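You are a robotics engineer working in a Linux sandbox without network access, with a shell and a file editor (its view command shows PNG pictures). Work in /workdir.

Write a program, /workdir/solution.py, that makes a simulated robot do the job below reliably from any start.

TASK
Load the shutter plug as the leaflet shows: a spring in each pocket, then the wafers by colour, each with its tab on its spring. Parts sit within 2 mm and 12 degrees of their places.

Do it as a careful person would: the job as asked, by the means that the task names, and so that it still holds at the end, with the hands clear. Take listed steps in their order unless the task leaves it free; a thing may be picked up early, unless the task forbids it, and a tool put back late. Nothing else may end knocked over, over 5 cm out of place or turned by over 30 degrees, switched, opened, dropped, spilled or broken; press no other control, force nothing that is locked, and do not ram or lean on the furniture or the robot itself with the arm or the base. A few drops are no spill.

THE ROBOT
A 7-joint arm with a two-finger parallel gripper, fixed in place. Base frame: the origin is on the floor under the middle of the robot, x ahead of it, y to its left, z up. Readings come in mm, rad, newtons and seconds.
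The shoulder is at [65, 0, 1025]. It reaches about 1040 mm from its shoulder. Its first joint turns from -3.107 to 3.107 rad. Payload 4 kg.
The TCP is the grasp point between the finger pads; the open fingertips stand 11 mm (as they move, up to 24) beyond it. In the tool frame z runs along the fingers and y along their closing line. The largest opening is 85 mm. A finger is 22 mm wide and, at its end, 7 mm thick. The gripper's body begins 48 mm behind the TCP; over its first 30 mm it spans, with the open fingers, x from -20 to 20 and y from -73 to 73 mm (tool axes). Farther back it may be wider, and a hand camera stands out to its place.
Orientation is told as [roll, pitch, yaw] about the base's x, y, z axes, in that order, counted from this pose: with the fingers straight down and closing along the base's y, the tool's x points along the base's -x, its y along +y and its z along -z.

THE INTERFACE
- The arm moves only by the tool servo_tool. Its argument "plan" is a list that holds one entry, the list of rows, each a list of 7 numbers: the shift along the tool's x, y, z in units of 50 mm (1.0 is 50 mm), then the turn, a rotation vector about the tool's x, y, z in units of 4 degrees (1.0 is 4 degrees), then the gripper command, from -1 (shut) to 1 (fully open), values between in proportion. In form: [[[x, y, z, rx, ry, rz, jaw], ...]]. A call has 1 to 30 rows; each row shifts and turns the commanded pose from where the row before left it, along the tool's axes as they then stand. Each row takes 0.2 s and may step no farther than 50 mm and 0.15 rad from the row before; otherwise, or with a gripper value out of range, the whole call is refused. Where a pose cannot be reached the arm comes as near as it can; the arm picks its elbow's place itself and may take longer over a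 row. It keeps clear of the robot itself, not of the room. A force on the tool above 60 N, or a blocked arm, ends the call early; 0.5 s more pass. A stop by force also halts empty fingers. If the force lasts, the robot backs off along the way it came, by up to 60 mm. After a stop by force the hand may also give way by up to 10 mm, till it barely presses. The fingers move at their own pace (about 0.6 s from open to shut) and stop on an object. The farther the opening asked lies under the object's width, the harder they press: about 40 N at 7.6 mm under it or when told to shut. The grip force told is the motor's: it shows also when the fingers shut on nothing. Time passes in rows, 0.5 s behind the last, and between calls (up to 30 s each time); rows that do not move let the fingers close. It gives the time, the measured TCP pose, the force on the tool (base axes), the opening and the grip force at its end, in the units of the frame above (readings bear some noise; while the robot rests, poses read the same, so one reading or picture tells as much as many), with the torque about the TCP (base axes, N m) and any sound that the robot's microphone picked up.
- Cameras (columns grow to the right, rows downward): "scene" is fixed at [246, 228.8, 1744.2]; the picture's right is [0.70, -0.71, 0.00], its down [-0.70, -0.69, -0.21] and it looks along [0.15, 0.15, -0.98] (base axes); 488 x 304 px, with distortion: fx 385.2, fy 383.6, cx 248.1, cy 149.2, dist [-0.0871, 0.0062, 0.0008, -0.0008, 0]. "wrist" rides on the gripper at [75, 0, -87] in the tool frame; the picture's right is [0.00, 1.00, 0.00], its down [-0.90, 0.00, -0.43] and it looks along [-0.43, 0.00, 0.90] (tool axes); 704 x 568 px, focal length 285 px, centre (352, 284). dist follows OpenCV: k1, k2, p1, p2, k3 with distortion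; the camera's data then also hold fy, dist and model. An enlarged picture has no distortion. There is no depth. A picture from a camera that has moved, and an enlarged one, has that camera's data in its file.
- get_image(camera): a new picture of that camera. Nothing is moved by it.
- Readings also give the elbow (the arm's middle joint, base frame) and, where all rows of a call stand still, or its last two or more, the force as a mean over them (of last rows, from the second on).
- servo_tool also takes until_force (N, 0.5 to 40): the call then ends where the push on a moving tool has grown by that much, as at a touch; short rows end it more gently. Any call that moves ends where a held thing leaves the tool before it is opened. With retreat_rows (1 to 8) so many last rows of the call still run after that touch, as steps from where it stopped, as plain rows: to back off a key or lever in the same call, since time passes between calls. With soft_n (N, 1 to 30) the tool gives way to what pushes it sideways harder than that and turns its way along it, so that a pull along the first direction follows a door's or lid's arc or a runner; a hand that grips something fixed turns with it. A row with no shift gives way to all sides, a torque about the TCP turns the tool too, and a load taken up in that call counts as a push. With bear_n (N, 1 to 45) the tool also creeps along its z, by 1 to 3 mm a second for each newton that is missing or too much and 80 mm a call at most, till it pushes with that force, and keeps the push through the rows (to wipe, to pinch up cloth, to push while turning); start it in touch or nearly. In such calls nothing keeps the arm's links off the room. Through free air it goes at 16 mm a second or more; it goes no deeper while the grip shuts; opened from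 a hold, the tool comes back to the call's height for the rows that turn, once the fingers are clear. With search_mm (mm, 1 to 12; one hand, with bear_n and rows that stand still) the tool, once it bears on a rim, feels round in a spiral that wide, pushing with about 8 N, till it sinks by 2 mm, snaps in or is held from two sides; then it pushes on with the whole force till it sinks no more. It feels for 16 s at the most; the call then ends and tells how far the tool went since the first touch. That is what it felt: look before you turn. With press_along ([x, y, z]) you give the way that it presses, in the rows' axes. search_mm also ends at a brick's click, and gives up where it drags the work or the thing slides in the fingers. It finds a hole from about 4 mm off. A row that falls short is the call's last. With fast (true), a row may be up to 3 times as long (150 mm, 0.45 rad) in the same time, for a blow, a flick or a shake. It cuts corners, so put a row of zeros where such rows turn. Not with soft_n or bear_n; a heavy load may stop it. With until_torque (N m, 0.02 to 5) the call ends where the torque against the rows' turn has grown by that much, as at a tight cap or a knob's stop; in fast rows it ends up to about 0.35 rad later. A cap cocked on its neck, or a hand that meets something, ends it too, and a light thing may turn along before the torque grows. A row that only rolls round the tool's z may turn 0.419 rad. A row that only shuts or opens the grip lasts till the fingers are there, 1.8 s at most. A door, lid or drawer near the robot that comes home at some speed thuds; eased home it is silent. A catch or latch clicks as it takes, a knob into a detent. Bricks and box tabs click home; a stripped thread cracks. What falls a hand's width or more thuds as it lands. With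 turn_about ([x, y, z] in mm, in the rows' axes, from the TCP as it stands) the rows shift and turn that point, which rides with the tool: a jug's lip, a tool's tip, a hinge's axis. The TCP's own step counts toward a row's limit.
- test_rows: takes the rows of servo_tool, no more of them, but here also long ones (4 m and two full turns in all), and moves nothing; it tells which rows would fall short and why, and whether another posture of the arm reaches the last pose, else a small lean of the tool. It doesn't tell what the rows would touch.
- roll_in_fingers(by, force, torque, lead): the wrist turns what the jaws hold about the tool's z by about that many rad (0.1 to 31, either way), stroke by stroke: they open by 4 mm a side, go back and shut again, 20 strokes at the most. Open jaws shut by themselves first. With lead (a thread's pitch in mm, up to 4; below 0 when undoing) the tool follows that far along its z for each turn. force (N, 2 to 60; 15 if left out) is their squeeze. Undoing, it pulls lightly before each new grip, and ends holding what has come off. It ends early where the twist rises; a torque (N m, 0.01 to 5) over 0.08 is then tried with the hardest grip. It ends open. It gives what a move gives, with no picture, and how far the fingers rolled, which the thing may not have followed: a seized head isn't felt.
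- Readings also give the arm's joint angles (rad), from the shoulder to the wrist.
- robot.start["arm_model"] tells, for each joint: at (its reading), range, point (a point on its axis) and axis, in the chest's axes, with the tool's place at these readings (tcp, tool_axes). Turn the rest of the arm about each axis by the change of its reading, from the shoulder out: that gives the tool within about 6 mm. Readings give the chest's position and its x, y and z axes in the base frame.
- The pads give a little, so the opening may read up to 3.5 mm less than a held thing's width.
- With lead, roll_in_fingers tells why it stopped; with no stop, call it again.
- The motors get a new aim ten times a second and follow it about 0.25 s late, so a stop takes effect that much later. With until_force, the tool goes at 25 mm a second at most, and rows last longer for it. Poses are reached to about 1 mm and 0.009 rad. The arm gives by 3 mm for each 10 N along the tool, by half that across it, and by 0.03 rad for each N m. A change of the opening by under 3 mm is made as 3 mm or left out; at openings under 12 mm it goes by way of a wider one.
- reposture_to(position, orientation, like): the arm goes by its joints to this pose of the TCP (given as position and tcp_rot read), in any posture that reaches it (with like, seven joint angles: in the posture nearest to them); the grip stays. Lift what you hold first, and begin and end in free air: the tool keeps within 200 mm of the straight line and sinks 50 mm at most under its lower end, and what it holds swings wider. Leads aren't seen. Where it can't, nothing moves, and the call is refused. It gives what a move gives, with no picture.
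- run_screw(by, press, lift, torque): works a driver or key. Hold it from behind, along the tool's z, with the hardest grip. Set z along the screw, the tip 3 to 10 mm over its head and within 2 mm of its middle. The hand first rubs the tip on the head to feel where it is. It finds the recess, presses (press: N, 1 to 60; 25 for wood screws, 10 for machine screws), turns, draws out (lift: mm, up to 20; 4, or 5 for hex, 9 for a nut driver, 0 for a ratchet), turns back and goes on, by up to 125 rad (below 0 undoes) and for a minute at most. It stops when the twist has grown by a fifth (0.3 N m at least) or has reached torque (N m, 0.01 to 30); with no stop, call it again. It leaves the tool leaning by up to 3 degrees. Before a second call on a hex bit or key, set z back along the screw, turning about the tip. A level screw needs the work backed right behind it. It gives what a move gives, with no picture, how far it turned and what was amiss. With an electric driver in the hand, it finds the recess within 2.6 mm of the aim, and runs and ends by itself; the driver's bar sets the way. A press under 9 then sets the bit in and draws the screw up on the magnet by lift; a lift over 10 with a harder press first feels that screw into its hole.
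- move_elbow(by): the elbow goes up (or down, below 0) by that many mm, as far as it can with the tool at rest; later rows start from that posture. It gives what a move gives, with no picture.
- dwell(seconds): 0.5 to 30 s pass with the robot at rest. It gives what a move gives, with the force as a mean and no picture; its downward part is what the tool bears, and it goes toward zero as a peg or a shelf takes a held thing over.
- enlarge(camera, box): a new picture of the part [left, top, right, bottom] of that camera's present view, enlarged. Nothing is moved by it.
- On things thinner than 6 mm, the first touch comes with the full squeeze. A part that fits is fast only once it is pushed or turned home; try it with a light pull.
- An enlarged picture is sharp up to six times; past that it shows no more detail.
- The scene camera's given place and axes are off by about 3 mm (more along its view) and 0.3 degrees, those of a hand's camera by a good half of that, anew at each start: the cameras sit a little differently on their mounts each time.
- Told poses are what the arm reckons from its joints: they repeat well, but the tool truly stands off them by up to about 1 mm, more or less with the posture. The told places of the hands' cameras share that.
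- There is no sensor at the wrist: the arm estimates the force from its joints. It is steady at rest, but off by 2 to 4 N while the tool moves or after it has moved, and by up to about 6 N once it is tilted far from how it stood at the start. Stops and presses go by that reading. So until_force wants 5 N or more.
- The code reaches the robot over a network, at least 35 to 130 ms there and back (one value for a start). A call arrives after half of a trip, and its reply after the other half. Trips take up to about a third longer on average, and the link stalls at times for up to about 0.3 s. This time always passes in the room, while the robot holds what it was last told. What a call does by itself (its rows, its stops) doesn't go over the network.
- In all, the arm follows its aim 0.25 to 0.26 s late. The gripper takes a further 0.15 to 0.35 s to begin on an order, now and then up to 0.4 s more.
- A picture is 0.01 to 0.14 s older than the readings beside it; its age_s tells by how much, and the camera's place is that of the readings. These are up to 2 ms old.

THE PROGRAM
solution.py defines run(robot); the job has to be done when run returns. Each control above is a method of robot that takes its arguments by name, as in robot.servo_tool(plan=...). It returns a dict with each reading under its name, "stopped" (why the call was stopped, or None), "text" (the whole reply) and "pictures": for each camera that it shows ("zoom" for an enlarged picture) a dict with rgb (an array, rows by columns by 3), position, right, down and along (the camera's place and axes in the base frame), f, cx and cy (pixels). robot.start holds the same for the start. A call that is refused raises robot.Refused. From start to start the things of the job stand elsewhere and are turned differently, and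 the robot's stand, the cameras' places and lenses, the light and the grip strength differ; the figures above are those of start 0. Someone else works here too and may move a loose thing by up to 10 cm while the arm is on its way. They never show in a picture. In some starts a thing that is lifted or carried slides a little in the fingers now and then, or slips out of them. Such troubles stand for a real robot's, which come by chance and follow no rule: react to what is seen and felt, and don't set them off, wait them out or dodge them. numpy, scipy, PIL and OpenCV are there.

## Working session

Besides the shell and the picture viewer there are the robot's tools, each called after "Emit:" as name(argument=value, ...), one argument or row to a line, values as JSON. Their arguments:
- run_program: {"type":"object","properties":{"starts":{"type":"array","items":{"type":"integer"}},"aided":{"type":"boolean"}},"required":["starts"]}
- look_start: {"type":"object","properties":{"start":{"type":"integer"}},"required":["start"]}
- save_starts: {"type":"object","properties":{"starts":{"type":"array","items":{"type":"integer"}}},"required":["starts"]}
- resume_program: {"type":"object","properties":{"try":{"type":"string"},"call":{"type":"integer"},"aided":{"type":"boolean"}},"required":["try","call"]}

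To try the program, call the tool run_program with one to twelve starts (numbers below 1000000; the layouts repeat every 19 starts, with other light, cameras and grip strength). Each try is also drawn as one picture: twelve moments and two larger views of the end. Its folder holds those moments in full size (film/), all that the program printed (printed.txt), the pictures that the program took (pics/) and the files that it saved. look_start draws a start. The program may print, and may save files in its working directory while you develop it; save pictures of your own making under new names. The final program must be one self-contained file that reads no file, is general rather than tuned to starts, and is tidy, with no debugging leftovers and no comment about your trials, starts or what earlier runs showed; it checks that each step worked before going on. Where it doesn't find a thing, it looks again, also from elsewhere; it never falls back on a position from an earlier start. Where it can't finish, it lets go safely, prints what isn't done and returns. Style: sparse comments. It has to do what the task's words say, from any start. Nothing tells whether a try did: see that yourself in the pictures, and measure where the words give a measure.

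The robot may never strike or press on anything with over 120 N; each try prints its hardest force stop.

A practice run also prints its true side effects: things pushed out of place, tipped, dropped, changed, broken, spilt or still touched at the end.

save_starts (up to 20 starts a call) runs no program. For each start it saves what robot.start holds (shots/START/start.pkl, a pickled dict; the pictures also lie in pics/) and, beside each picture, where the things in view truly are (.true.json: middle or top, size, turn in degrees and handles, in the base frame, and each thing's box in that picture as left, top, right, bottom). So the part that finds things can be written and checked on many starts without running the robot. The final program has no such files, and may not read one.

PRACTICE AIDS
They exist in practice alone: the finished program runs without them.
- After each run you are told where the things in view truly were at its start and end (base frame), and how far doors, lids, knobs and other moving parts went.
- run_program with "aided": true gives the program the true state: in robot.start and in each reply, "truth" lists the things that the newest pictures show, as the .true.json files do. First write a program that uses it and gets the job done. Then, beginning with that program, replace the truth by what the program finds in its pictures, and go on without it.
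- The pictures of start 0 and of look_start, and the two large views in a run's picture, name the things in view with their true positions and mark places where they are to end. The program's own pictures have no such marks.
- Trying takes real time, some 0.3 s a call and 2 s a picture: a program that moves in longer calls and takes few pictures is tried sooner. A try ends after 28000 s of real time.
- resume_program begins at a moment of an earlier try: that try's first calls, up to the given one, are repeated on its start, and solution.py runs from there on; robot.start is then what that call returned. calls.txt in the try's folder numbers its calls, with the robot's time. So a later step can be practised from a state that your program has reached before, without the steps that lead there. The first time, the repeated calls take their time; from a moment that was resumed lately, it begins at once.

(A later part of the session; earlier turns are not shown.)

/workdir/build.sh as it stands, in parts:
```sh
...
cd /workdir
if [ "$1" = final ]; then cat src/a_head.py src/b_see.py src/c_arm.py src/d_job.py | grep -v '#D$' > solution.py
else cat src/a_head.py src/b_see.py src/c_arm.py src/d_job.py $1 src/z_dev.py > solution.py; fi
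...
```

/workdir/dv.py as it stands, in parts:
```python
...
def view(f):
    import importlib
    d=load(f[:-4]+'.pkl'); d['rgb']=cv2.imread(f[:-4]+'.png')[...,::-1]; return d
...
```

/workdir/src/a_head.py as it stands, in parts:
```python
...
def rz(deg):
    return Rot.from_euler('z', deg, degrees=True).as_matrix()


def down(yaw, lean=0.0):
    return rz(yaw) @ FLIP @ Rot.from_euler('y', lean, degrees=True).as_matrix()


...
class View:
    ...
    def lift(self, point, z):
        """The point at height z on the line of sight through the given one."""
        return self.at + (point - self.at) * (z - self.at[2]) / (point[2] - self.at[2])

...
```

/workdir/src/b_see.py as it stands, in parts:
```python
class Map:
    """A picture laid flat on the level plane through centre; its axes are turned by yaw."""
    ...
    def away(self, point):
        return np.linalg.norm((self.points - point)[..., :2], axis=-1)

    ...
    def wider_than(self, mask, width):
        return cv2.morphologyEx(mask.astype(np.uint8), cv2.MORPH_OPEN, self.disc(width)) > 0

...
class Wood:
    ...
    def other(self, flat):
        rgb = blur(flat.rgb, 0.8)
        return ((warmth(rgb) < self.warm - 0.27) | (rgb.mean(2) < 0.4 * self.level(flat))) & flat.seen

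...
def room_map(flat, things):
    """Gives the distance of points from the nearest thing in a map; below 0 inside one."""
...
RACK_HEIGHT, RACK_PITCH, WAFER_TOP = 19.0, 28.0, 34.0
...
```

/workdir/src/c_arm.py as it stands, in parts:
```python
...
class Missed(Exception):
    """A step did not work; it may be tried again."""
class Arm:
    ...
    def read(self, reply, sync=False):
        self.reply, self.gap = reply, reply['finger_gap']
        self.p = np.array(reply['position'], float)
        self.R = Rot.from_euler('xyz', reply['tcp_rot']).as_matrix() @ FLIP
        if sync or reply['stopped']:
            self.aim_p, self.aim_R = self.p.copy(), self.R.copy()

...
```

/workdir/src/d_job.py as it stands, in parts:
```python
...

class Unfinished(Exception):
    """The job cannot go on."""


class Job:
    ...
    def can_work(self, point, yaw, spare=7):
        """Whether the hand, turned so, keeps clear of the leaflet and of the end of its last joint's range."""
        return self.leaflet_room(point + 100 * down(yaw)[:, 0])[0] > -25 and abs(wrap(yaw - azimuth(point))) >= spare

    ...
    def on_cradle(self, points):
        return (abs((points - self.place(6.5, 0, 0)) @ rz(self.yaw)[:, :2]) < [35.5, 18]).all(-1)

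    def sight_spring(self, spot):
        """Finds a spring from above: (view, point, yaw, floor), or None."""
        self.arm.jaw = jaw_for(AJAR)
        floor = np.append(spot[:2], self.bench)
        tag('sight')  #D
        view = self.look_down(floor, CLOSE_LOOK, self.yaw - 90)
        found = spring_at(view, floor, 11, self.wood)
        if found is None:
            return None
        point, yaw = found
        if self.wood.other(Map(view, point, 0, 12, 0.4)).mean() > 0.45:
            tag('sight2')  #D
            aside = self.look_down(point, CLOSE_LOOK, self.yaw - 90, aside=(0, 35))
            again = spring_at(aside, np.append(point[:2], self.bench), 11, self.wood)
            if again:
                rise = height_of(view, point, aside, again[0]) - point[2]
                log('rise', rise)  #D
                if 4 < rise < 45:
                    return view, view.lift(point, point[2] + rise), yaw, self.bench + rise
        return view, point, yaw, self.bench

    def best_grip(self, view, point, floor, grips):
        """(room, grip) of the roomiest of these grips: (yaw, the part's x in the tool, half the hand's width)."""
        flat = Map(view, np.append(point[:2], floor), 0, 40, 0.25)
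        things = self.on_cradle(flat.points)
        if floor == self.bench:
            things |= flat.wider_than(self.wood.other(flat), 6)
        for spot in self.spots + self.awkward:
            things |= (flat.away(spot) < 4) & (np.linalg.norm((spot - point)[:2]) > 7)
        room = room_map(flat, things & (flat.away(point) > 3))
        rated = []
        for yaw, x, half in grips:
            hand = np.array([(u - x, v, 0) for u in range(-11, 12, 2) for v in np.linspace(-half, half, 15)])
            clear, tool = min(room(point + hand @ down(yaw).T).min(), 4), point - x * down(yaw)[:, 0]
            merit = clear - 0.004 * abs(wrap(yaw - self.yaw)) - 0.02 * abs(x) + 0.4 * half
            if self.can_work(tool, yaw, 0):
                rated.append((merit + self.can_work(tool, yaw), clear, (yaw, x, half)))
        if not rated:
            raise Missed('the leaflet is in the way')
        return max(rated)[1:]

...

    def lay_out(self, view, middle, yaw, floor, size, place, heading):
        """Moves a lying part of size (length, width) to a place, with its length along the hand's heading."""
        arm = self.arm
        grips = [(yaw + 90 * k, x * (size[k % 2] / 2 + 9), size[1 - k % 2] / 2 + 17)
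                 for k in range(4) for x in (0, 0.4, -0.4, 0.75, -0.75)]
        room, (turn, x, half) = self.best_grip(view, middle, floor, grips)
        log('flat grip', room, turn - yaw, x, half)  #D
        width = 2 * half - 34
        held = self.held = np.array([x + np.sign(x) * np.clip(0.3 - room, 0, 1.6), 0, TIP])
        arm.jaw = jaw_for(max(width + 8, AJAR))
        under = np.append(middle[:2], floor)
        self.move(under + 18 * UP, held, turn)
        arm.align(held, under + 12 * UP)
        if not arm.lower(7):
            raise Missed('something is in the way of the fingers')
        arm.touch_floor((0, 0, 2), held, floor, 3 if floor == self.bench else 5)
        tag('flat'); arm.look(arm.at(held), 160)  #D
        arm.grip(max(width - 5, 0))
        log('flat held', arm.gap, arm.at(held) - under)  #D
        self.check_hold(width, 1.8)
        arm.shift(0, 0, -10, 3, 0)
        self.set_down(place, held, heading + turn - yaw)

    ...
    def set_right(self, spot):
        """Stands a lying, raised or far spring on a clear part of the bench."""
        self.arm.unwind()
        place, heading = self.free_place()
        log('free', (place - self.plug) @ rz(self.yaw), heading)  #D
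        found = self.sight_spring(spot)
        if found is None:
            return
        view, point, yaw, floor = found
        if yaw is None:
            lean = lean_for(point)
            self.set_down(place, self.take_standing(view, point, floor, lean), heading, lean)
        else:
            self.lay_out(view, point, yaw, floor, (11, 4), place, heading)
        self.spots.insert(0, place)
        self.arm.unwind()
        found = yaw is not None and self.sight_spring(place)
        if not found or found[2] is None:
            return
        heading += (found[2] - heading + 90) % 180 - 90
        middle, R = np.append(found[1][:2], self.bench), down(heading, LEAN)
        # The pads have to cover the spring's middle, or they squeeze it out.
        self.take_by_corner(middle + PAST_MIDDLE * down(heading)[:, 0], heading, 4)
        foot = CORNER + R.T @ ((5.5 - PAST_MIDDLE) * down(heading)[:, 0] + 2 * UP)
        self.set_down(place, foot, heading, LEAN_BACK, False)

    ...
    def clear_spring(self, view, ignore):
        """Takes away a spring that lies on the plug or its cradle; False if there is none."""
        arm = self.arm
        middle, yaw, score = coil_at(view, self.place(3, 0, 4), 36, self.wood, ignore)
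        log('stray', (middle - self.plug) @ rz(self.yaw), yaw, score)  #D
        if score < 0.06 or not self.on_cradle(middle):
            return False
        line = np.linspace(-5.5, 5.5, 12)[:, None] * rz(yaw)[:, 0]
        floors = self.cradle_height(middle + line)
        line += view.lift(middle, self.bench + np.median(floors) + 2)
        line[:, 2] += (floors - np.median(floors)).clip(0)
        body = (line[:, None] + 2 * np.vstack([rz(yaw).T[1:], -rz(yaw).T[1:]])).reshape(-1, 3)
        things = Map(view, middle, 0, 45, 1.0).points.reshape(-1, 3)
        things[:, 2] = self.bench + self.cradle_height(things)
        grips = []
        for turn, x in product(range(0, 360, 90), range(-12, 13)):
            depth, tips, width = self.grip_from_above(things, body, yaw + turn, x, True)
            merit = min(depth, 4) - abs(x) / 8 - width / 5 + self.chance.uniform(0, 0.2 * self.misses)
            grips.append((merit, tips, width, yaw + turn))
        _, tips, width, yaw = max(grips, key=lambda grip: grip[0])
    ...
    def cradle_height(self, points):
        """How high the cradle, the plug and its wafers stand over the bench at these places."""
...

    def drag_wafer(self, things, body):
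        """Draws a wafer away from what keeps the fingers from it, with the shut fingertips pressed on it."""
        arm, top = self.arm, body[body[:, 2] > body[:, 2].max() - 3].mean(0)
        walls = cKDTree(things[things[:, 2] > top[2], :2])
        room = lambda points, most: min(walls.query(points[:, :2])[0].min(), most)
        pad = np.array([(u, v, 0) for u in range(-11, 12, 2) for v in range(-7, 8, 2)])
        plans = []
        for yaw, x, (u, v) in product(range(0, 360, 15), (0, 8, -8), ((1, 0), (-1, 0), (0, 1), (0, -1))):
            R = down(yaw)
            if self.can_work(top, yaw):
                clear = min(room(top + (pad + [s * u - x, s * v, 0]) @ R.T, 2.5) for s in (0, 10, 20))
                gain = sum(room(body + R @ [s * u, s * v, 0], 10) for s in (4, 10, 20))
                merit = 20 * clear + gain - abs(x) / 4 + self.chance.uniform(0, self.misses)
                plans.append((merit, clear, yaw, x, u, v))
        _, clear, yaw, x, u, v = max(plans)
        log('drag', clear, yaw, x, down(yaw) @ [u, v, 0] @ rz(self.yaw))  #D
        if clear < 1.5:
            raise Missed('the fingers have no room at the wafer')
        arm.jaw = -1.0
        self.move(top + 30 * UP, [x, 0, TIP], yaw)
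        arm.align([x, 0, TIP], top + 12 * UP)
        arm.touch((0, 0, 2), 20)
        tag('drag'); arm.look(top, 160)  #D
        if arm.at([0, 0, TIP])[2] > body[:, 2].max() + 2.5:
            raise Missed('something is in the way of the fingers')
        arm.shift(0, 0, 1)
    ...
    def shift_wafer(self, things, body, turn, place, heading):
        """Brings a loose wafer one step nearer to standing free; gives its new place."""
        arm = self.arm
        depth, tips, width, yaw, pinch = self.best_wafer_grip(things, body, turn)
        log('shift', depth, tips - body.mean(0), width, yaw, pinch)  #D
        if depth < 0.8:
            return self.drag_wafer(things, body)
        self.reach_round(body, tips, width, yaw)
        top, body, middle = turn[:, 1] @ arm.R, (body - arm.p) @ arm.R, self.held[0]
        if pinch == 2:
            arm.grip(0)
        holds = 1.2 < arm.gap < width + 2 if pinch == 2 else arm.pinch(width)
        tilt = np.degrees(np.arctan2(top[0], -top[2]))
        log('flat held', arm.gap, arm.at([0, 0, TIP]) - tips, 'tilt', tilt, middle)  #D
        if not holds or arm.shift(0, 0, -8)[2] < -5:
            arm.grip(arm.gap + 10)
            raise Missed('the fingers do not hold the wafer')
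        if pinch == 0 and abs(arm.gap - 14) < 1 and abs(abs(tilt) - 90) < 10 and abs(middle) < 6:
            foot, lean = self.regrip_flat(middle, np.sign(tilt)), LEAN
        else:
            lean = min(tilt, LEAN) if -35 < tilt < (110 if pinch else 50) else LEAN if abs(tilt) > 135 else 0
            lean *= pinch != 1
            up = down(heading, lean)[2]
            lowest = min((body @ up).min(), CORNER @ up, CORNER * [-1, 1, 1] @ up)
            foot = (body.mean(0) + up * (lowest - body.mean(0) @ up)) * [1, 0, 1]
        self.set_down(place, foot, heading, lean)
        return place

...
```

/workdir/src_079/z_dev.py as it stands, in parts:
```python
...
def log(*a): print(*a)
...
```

View /tmp/m.png

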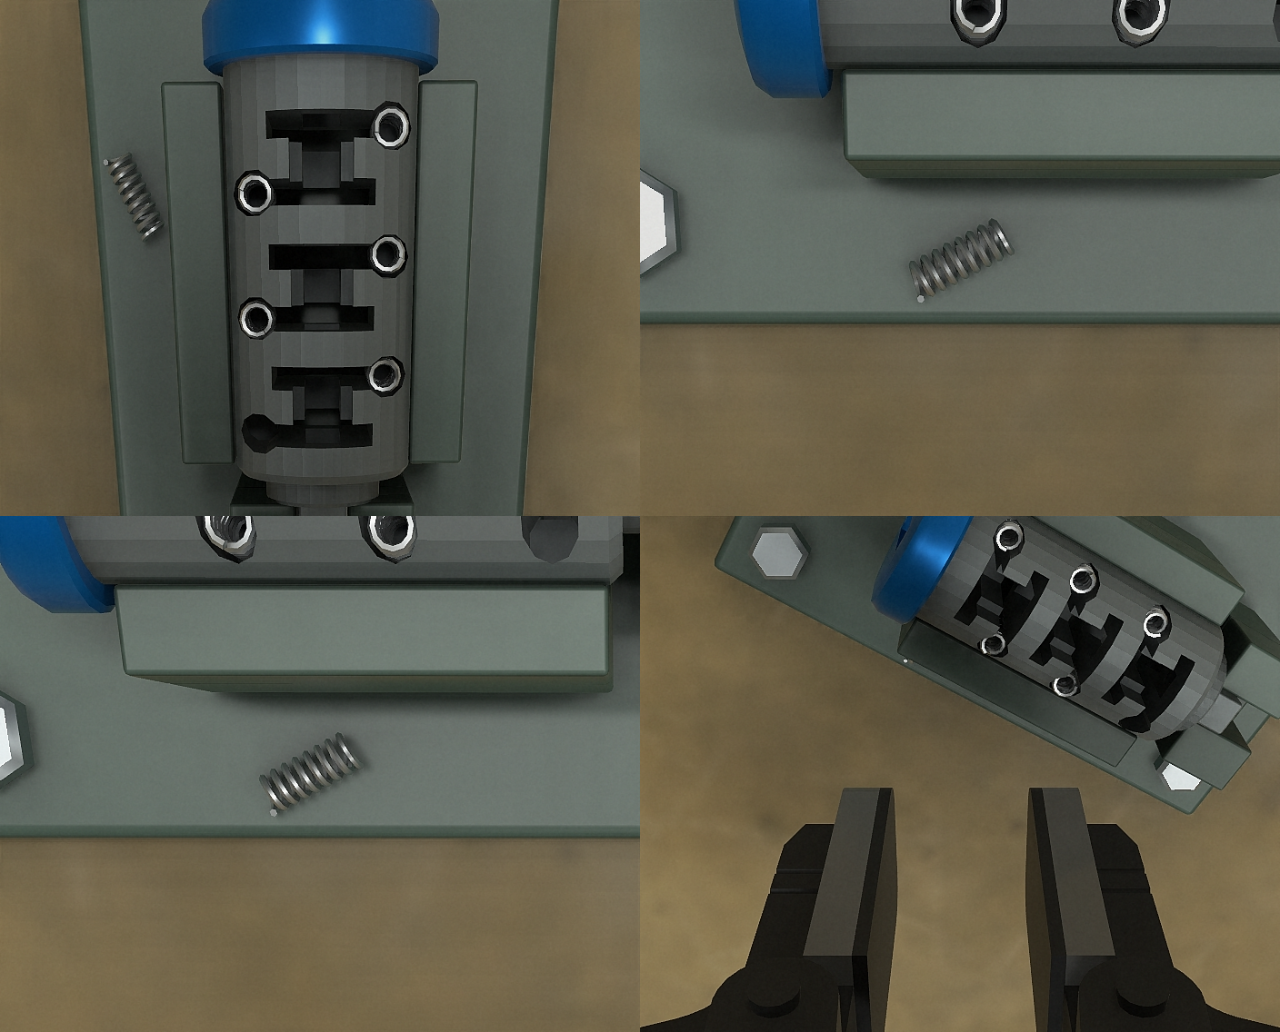

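```bash
cd /workdir && cp -r src src_081 && python3 - <<'E'
p='src/d_job.py'; s=open(p).read()
def rep(a,b,n=1):
    global s
    assert s.count(a)==n,(a,s.count(a))
    s=s.replace(a,b)
rep('''                if 4 < rise < 45:
                    return view,''','''                if 4 < rise < 45:
                    known = self.cradle_height(view.lift(point, point[2] + rise))
                    rise = known if abs(known - rise) < 4 else rise
                    return view,''')
rep('''    def best_grip(self, view, point, floor, grips):
        """(room, grip) of the roomiest of these grips: (yaw, the part's x in the tool, half the hand's width)."""
        flat = Map(view, np.append(point[:2], floor), 0, 40, 0.25)
        things = self.on_cradle(flat.points)
        if floor == self.bench:
            things |= flat.wider_than(self.wood.other(flat), 6)
        for spot in self.spots + self.awkward:
            things |= (flat.away(spot) < 4) & (np.linalg.norm((spot - point)[:2]) > 7)
        room = room_map(flat, things & (flat.away(point) > 3))
        rated = []
''','''    def things_near(self, view, point, floor):
        """A map round a spring, and where in it something stands higher than the spring's floor."""
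        flat = Map(view, np.append(point[:2], floor), 0, 40, 0.25)
        things = self.bench + self.cradle_height(flat.points) > floor + 3
        if floor == self.bench:
            things |= flat.wider_than(self.wood.other(flat), 6)
        for spot in self.spots + self.awkward:
            things |= (flat.away(spot) < 4) & (np.linalg.norm((spot - point)[:2]) > 7)
        return flat, things & (flat.away(point) > 3)

    def best_grip(self, view, point, floor, grips):
        """(room, grip) of the roomiest of these grips: (yaw, the part's x in the tool, half the hand's width)."""
        room, rated = room_map(*self.things_near(view, point, floor)), []
''')
rep('''    def lay_out(self, view, middle, yaw, floor, size, place, heading):
        """Moves a lying part of size (length, width) to a place, with its length along the hand's heading."""
        arm = self.arm
''','''    def lay_out(self, view, middle, yaw, floor, place, heading):
        """Moves a lying spring to a place, with its length along the hand's heading."""
        arm, size = self.arm, (11, 4)
''')
rep('''        log('flat grip', room, turn - yaw, x, half)  #D
''','''        log('flat grip', room, turn - yaw, x, half)  #D
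        if room < -1.3:
            flat, things = self.things_near(view, middle, floor)
            tops = flat.points[::4, ::4][things[::4, ::4]]
            heights = self.cradle_height(tops)
            tops[:, 2] = self.bench + np.where(heights, heights, RACK_HEIGHT)
            self.drag(tops, spring_body(middle + spring_line(yaw), yaw))
            raise Missed('the spring had to be drawn clear first')
''')
rep("self.lay_out(view, point, yaw, floor, (11, 4), place, heading)","self.lay_out(view, point, yaw, floor, place, heading)")
rep("line = np.linspace(-5.5, 5.5, 12)[:, None] * rz(yaw)[:, 0]","line = spring_line(yaw)")
rep("body = (line[:, None] + 2 * np.vstack([rz(yaw).T[1:], -rz(yaw).T[1:]])).reshape(-1, 3)","body = spring_body(line, yaw)")
rep('''class Unfinished(Exception):''','''def spring_line(yaw):
    return np.linspace(-5.5, 5.5, 12)[:, None] * rz(yaw)[:, 0]


def spring_body(line, yaw):
    """Points on the outside of a spring that lies along this line."""
    return (line[:, None] + 2 * np.vstack([rz(yaw).T[1:], -rz(yaw).T[1:]])).reshape(-1, 3)


class Unfinished(Exception):''')
rep('''    def drag_wafer(self, things, body):
        """Draws a wafer away from what keeps the fingers from it, with the shut fingertips pressed on it."""
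        arm, top = self.arm, body[body[:, 2] > body[:, 2].max() - 3].mean(0)
        walls = cKDTree(things[things[:, 2] > top[2], :2])
        room = lambda points, most: min(walls.query(points[:, :2])[0].min(), most)
        pad = np.array([(u, v, 0) for u in range(-11, 12, 2) for v in range(-7, 8, 2)])
        plans = []
        for yaw, x, (u, v) in product(range(0, 360, 15), (0, 8, -8), ((1, 0), (-1, 0), (0, 1), (0, -1))):
            R = down(yaw)
            if self.can_work(top, yaw):
                clear = min(room(top + (pad + [s * u - x, s * v, 0]) @ R.T, 2.5) for s in (0, 10, 20))
                gain = sum(room(body + R @ [s * u, s * v, 0], 10) for s in (4, 10, 20))
''','''    def drag(self, things, body):
        """Draws a part away from what keeps the fingers from it, with the shut fingertips pressed on it."""
        arm, top = self.arm, body[body[:, 2] > body[:, 2].max() - 3].mean(0)
        walls = things[things[:, 2] > top[2]] - top
        tree, plans = cKDTree(walls[:, :2]), []
        fingers = np.stack(np.broadcast_arrays(11, np.maximum(7, (walls[:, 2] + 12) / 1.8)), 1)
        ways = (1, 0), (-1, 0), (0, 1), (0, -1)
        for yaw, x, (u, v) in product(self.yaw + np.arange(0, 360, 15), (0, 8, -8, 11, -11), ways):
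            R = down(yaw)
            if self.can_work(top, yaw):
                clear = min((abs(walls @ R[:, :2] - [s * u - x, s * v]) - fingers).max(1).min(initial=2.5)
                            for s in (0, 10, 20))
                gain = sum(min(tree.query((body - top + R @ [s * u, s * v, 0])[:, :2])[0].min(), 10)
                           for s in (4, 10, 20))
''')
rep("raise Missed('the fingers have no room at the wafer')","raise Missed('the fingers have no room at the part')")
rep("return self.drag_wafer(things, body)","return self.drag(things, body)")
open(p,'w').write(s)
E
./build.sh; grep -n "^ *[0-9]* " runs/081_start5009/calls.txt | sed -n '315,335p' | cut -c1-160; head -3 runs/081_start5009/calls.txt
```

```text
1881 solution.py
315:315 535.8 s enlarge
316:316 538.1 s servo_tool
317:317 539.5 s servo_tool
318:318 541.0 s servo_tool
319:319 542.2 s servo_tool
320:320 543.8 s servo_tool
321:321 543.9 s enlarge
322:322 546.5 s servo_tool
323:323 547.7 s servo_tool
324:324 547.8 s enlarge
325:325 551.7 s servo_tool
326:326 551.8 s enlarge
327:327 557.0 s servo_tool
328:328 557.1 s enlarge
329:329 558.5 s servo_tool
330:330 558.6 s enlarge
331:331 561.1 s servo_tool
332:332 561.2 s get_image
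333:333 563.3 s servo_tool
334:334 563.4 s enlarge
335:335 564.9 s servo_tool
1 0.1 s get_image
2 0.1 s get_image
3 1.8 s servo_tool
```

Emit:
resume_program(
  try="081_start5009",
  call=298,
)

```text
start 5009: the program ran to its end; ended at 1395 s after 628 calls; force stops 0; side effects: none; picture: runs/082_start5009/film.png
truly, at the start (base frame, mm): copper wafer middle [669.0, 127.0, 763.0], turned -28.0 degrees; wafer spring middle [272.0, 463.0, 746.0], turned -105.0 degrees; brass wafer middle [570.0, 180.0, 763.0], turned -28.0 degrees; steel wafer middle [620.0, 154.0, 763.0], turned -28.0 degrees; wafer spring middle [298.0, 436.0, 746.0], turned -130.0 degrees; steel wafer middle [595.0, 167.0, 763.0], turned -28.0 degrees; copper wafer middle [644.0, 140.0, 763.0], turned -28.0 degrees; brass wafer middle [546.0, 193.0, 763.0], turned -28.0 degrees; wafer holder middle [607.0, 159.0, 749.0], turned -28.0 degrees; shutter plug middle [530.0, 354.0, 776.0], turned -45.0 degrees
truly, at the end (base frame, mm): copper wafer middle [669.0, 127.0, 763.0], turned -28.0 degrees; brass wafer middle [570.0, 180.0, 763.0], turned -28.0 degrees; steel wafer middle [620.0, 154.0, 763.0], turned -28.0 degrees; steel wafer middle [595.0, 167.0, 763.0], turned -28.0 degrees; copper wafer middle [644.0, 140.0, 763.0], turned -28.0 degrees; brass wafer middle [546.0, 193.0, 763.0], turned -28.0 degrees; wafer holder middle [607.0, 159.0, 749.0], turned -28.0 degrees
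```

```bash
cd /workdir; grep -v "^lower\|^touch" runs/082_start5009/log.txt | cut -c1-200 | sed -n 1,120p; tail -5 runs/082_start5009/log.txt
```

```text
astray [ 561.3  392.  1027.7] [ 561.6   389.49 1040.  ] [0.681, 0.906, 0.101, 0.494, -0.093, 1.761, 0.033] [0.3, 0.0, -1.3]
mount [ 74.48   1.11 -86.9 ] 1.0
      [v001_find_plug t=523.1]
      [v002_find_plug t=523.1]
plug [529.99 354.38 774.85] -45.05039238040202 0.944954128440367
      [v003_plug t=528.6]
fit (array([530.24, 353.83, 775.71]), -44.935032398203425, 0.907103825136612)
      [v004_plug t=529.9]
fit (array([530.27, 353.86, 775.67]), -44.941930366502696, 0.8825136612021858)
      [v005_over t=534.7]
front -228.0
      [v006_check t=538.2]
slid -0.10000000000000142 [-0.06  0.03  0.  ] 1.0
pockets [ 0.3  -0.04  0.03  0.16  0.03 -0.81] [0.64 0.74 0.46 0.88 0.36 0.05] [0.16 0.45 0.43 0.16 0.49 2.9 ]
stray [ -9.65 -21.73   4.  ] 0 0.0701773390173912
      [v007_tile t=544.3]
spot [ -1.38   5.89 -28.  ]
spot [  4.2  -13.25 -28.  ]
spot [-13.55 -28.16 -28.  ]
spot [ -4.91 -23.27 -28.  ]
      [v008_sight t=546.5]
ring [510.37 341.64 749.89] 0.0 coil [504.22 343.93 741.69] 165 0.079
      [v009_sight2 t=548.1]
ring [498.38 345.69 749.89] -0.0 coil [502.87 344.68 741.69] 168 0.084
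rise 7.307034696028495
      [v010_over t=550.8]
free [   0. -113.  -36.] 135.06151861764693
      [v011_sight t=553.0]
ring [510.31 341.57 749.89] -0.01 coil [503.92 343.59 741.69] 168 0.083
      [v012_sight2 t=554.6]
ring [498.16 346.07 749.89] 0.0 coil [502.57 345.09 741.69] 171 0.087
rise 10.151302808632181
flat grip -1.455398106374211 180 -10.875 19.0
drag 2.5 45.06151861764694 -8 [ 0. -1.  0.]
      [v013_drag t=579.7]
      [v014_drag t=587.3]
Trying again: the spring had to be drawn clear first
MISSED the spring had to be drawn clear first [484.1 324.  788.1] 0.0 [1.101, 0.941, 0.815, 1.534, -0.763, 1.011, -2.428]
      [v015_missed t=590.6]
      [v016_tile t=606.2]
spot [ -9.35   1.39 -28.  ]
spot [  6.28   1.14 -28.  ]
spot [-17.31 -22.4  -28.  ]
spot [ 14.92   6.03 -28.  ]
spot [-108.34  -44.24  -28.  ]
      [v017_check t=610.1]
slid -0.40000000000000213 [-0.28  0.19  0.  ] 0.994535519125683
pockets [ 0.35  0.11  0.18  0.24  0.08 -0.83] [0.67 0.82 0.65 0.8  0.36 0.04] [0.08 0.45 0.43 0.16 0.49 2.9 ]
stray [-12.4  -18.12   4.  ] 147 0.03855932503938675
      [v018_sight t=615.5]
ring [507.29 347.33 749.89] 0.01 coil [504.72 349.46 741.69] 162 0.084
      [v019_sight2 t=617.1]
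ring [510.48 347.54 749.89] 0.01 coil [503.07 350.51 741.69] 162 0.092
rise 9.337737688645689
      [v020_sight t=619.1]
ring [422.55 396.97 749.89] -0.0 coil [425.61 398.6  741.69] 45 0.004
      [v021_over t=622.2]
free [   0. -113.  -36.] 135.06151861764693
      [v022_sight t=624.4]
ring [507.74 359.79 749.89] -0.0 coil [504.47 349.32 741.69] 162 0.088
      [v023_sight2 t=626.0]
ring [510.87 347.96 749.89] 0.0 coil [503.57 350.82 741.69] 159 0.089
rise 8.780489859710201
flat grip -5.981660692070118 180 -10.875 19.0
drag 2.5 30.06151861764694 -11 [-0.26 -0.97  0.  ]
      [v024_drag t=648.1]
      [v025_drag t=655.8]
Trying again: the spring had to be drawn clear first
MISSED the spring had to be drawn clear first [478.  333.7 788.1] 0.0 [0.386, 0.888, -0.513, 1.497, 0.518, 0.892, 2.595]
      [v026_missed t=659.1]
      [v027_tile t=665.0]
spot [  8.32   1.12 -28.  ]
spot [ -6.62   1.14 -28.  ]
spot [-19.94 -21.95 -28.  ]
spot [ 18.6   11.85 -28.  ]
spot [  3.66  11.86 -28.  ]
spot [-10.8   11.88 -28.  ]
      [v028_check t=669.0]
slid -0.40000000000000213 [-0.32  0.31  0.  ] 0.994535519125683
pockets [ 0.3   0.09  0.09  0.16  0.1  -0.85] [0.62 0.8  0.47 0.67 0.38 0.04] [0.16 0.4  0.51 0.08 0.57 2.84]
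stray [-15.26 -17.59   4.  ] 150 0.036889418959617615
      [v029_sight t=674.7]
ring [508.47 359.59 749.89] -0.0 coil [502.88 351.64 741.69] 159 0.087
      [v030_sight2 t=676.3]
ring [502.72 352.12 749.89] -0.04 coil [501.53 352.54 741.69] 159 0.089
rise 7.72111271439951
      [v031_over t=678.9]
free [   0. -113.  -36.] 135.06151861764693
      [v032_sight t=681.1]
ring [507.67 359.6  749.89] -0.0 coil [502.34 351.38 741.69] 159 0.086
      [v033_sight2 t=682.8]
ring [508.26 348.74 749.89] 0.02 coil [501.44 352.73 741.69] 159 0.09
rise 8.295894074472812
flat grip -4.957960807575304 180 -10.875 19.0
drag 2.5 225.06151861764693 11 [-0. -1.  0.]
      [v034_drag t=703.6]
      [v035_drag t=711.3]
Trying again: the spring had to be drawn clear first
MISSED the spring had to be drawn clear first [480.5 329.1 788.4] 0.0 [0.735, 0.813, 0.126, 1.518, -0.127, 0.819, 0.227]
      [v036_missed t=714.5]
      [v037_tile t=716.6]
spot [  7.32   1.32 -28.  ]
spot [ -8.08   1.34 -28.  ]
spot [-20.94 -21.28 -28.  ]
spot [ 16.19   5.98 -28.  ]
spot [-107.99  -32.15  -28.  ]
      [v038_check t=720.5]
slid -0.3000000000000007 [-0.19  0.31  0.  ] 0.9972677595628415
pockets [ 0.33  0.13  0.14  0.2   0.11 -0.83] [0.6  0.8  0.49 0.75 0.39 0.01] [0.16 0.4  0.51 0.16 0.57 2.84]
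stray [-15.37 -18.12   4.  ] 135 0.03385332599282265
      [v039_sight t=725.8]
ring [508.32 359.33 749.89] -0.0 coil [502.35 352.37 741.69] 153 0.087
      [v040_sight2 t=727.4]
ring [507.79 349.09 749.89] -0.0 coil [501.45 353.42 741.69] 153 0.094
rise 6.667132854525562
      [v041_sight t=729.3]
ring [436.22 410.72 749.89] -0.0 coil [425.85 398.96 741.69] 45 0.004
      [v042_over t=732.3]
free [   0. -113.  -36.] 135.06151861764693
      [v043_sight t=734.5]
spot [ 366.6  -272.42  -28.  ]
      [v239_tile t=1388.8]
Not done (no further spring was found). Counted from the blue end, springs [6] and wafers [1, 2, 3, 4, 5, 6] are not in.
      [v240_missed t=1390.8]
real time 597.4992079734802
```

```bash
cd /workdir/runs/082_start5009 && python3 -c "
import cv2,numpy as np,glob
fs=[glob.glob(f'v{n:03d}_*.png')[0] for n in (11,13,14,18,24,25,29,34,35,39,43,44)]
im=[cv2.resize(cv2.imread(f),(480,387)) for f in fs]
for i,f in zip(im,fs): cv2.putText(i,f,(5,20),0,0.6,(0,255,255),2)
cv2.imwrite('/tmp/m.png',np.vstack([np.hstack(im[k:k+3]) for k in range(0,12,3)]))"; grep -n "flat grip\|MISSED\|STOP\|^drag" log.txt | cut -c1-150 | tail -50; sed -n '/^drag/,/MISSED/p' log.txt | head -40
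```

```text
33:flat grip -1.455398106374211 180 -10.875 19.0
34:drag 2.5 45.06151861764694 -8 [ 0. -1.  0.]
44:MISSED the spring had to be drawn clear first [484.1 324.  788.1] 0.0 [1.101, 0.941, 0.815, 1.534, -0.763, 1.011, -2.428]
70:flat grip -5.981660692070118 180 -10.875 19.0
71:drag 2.5 30.06151861764694 -11 [-0.26 -0.97  0.  ]
81:MISSED the spring had to be drawn clear first [478.  333.7 788.1] 0.0 [0.386, 0.888, -0.513, 1.497, 0.518, 0.892, 2.595]
106:flat grip -4.957960807575304 180 -10.875 19.0
107:drag 2.5 225.06151861764693 11 [-0. -1.  0.]
117:MISSED the spring had to be drawn clear first [480.5 329.1 788.4] 0.0 [0.735, 0.813, 0.126, 1.518, -0.127, 0.819, 0.227]
143:flat grip -6.386841891763629 90 8.25 22.5
144:drag 2.5 225.06151861764693 11 [-0. -1.  0.]
155:MISSED the spring had to be drawn clear first [480.7 330.8 788.1] 0.0 [0.77, 0.817, 0.182, 1.518, -0.18, 0.822, 0.26]
183:MISSED the fingers do not hold the part [496.6 352.6 801.4] 0.0 [1.054, 0.927, 0.707, 1.417, -0.644, 1.031, -2.361]
207:MISSED the fingers do not hold the part [495.8 352.7 802.4] 0.0 [0.667, 0.841, -0.023, 1.395, 0.026, 0.908, 0.454]
232:MISSED the fingers do not hold the part [494.3 352.5 801.1] 0.0 [0.634, 0.84, -0.08, 1.405, 0.075, 0.894, 0.262]
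264:flat grip -4.335912050009899 270 -8.25 22.5
265:drag 2.5 30.06151861764694 -8 [-0.26 -0.97  0.  ]
276:MISSED the spring had to be drawn clear first [472.5 342.6 787.7] 0.0 [0.325, 0.941, -0.672, 1.484, 0.66, 0.956, 2.482]
304:flat grip -1.1553300858899105 180 10.875 19.0
307:MISSED the arm did not get there [492.7 344.5 801.2] 14.1 [0.555, 0.843, -0.209, 1.424, 0.202, 0.895, 0.747]
333:flat grip -1.1553300858899105 180 10.875 19.0
336:MISSED something is in the way of the fingers [488.3 343.1 775.4] 13.6 [0.55, 0.876, -0.22, 1.457, 0.23, 0.831, 0.721]
360:flat grip -17.683849022952927 270 -8.25 22.5
361:drag -9.4487038103024 210.06151861764693 0 [-0.26 -0.97  0.  ]
363:MISSED the fingers have no room at the part [472.  280.8 842.8] 14.1 [0.56, 0.668, -0.052, 1.607, 0.038, 0.871, 0.159]
443:flat grip -17.83286543447875 270 -8.25 22.5
444:drag -9.44870381030239 30.06151861764694 0 [-0.26 -0.97  0.  ]
446:MISSED the fingers have no room at the part [472.6 280.3 842.1] 14.1 [0.562, 0.668, -0.054, 1.607, 0.049, 0.869, 0.15]
707:flat grip -17.83286543447875 270 -8.25 22.5
708:drag -9.448703810302371 210.06151861764693 0 [-0.26 -0.97  0.  ]
710:MISSED the fingers have no room at the part [472.5 280.5 842.9] 14.1 [0.597, 0.663, 0.005, 1.614, -0.007, 0.862, 0.202]
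drag 2.5 45.06151861764694 -8 [ 0. -1.  0.]
touch 0.1 [498.4 338.3 784.1] [1.2, 0.0, -0.5]
touch -0.1 [498.6 338.4 781.9] [0.7, 0.4, 0.0]
touch -0.2 [498.6 337.8 779.8] [0.7, 0.9, -0.5]
touch -0.2 [498.5 337.6 777.8] [1.0, 0.3, -1.4]
touch -0.2 [498.6 337.6 775.8] [0.3, 1.2, -1.3]
touch 1.3 [498.7 338.  775.3] [-0.4, 0.0, 1.3]
      [v013_drag t=579.7]
      [v014_drag t=587.3]
Trying again: the spring had to be drawn clear first
MISSED the spring had to be drawn clear first [484.1 324.  788.1] 0.0 [1.101, 0.941, 0.815, 1.534, -0.763, 1.011, -2.428]
drag 2.5 30.06151861764694 -11 [-0.26 -0.97  0.  ]
touch -0.4 [495.1 344.2 783.7] [0.5, 0.4, -0.3]
touch 0.2 [495.3 343.9 782.3] [-0.3, 1.8, -0.6]
touch -0.2 [495.2 343.9 779.9] [0.0, -0.1, -1.2]
touch -0.0 [495.1 343.9 778.1] [-0.4, 0.9, -1.0]
touch 0.1 [495.2 343.9 776.2] [-0.4, 0.1, -1.3]
touch 1.3 [495.4 344.2 775.4] [-0.2, 0.8, 1.3]
      [v024_drag t=648.1]
      [v025_drag t=655.8]
Trying again: the spring had to be drawn clear first
MISSED the spring had to be drawn clear first [478.  333.7 788.1] 0.0 [0.386, 0.888, -0.513, 1.497, 0.518, 0.892, 2.595]
drag 2.5 225.06151861764693 11 [-0. -1.  0.]
touch 0.2 [494.8 343.2 784.1] [0.7, 0.7, -1.1]
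touch 0.2 [494.9 343.1 782.1] [0.7, 0.5, -0.7]
touch 0.2 [495.  343.2 780.1] [0.4, 0.5, -0.6]
touch 0.3 [494.7 343.  778.2] [1.4, 0.8, 0.3]
touch 0.3 [494.9 343.1 776.2] [1.2, 0.6, -0.5]
touch 1.4 [495.  343.2 775.3] [0.6, -0.1, 1.8]
      [v034_drag t=703.6]
      [v035_drag t=711.3]
Trying again: the spring had to be drawn clear first
MISSED the spring had to be drawn clear first [480.5 329.1 788.4] 0.0 [0.735, 0.813, 0.126, 1.518, -0.127, 0.819, 0.227]
drag 2.5 225.06151861764693 11 [-0. -1.  0.]
touch -0.1 [494.4 345.  784.1] [0.4, 1.5, -0.5]
touch 0.1 [494.5 345.  782.3] [0.9, 0.6, 0.3]
touch -0.1 [494.4 344.9 780.1] [0.3, 1.7, 0.0]
touch -0.0 [494.4 345.  778.2] [0.3, 1.1, 0.4]
touch -0.0 [495.1 345.2 776.2] [0.2, 1.0, -0.4]
touch 1.0 [494.9 344.9 775.2] [-0.4, 1.5, 0.8]
```

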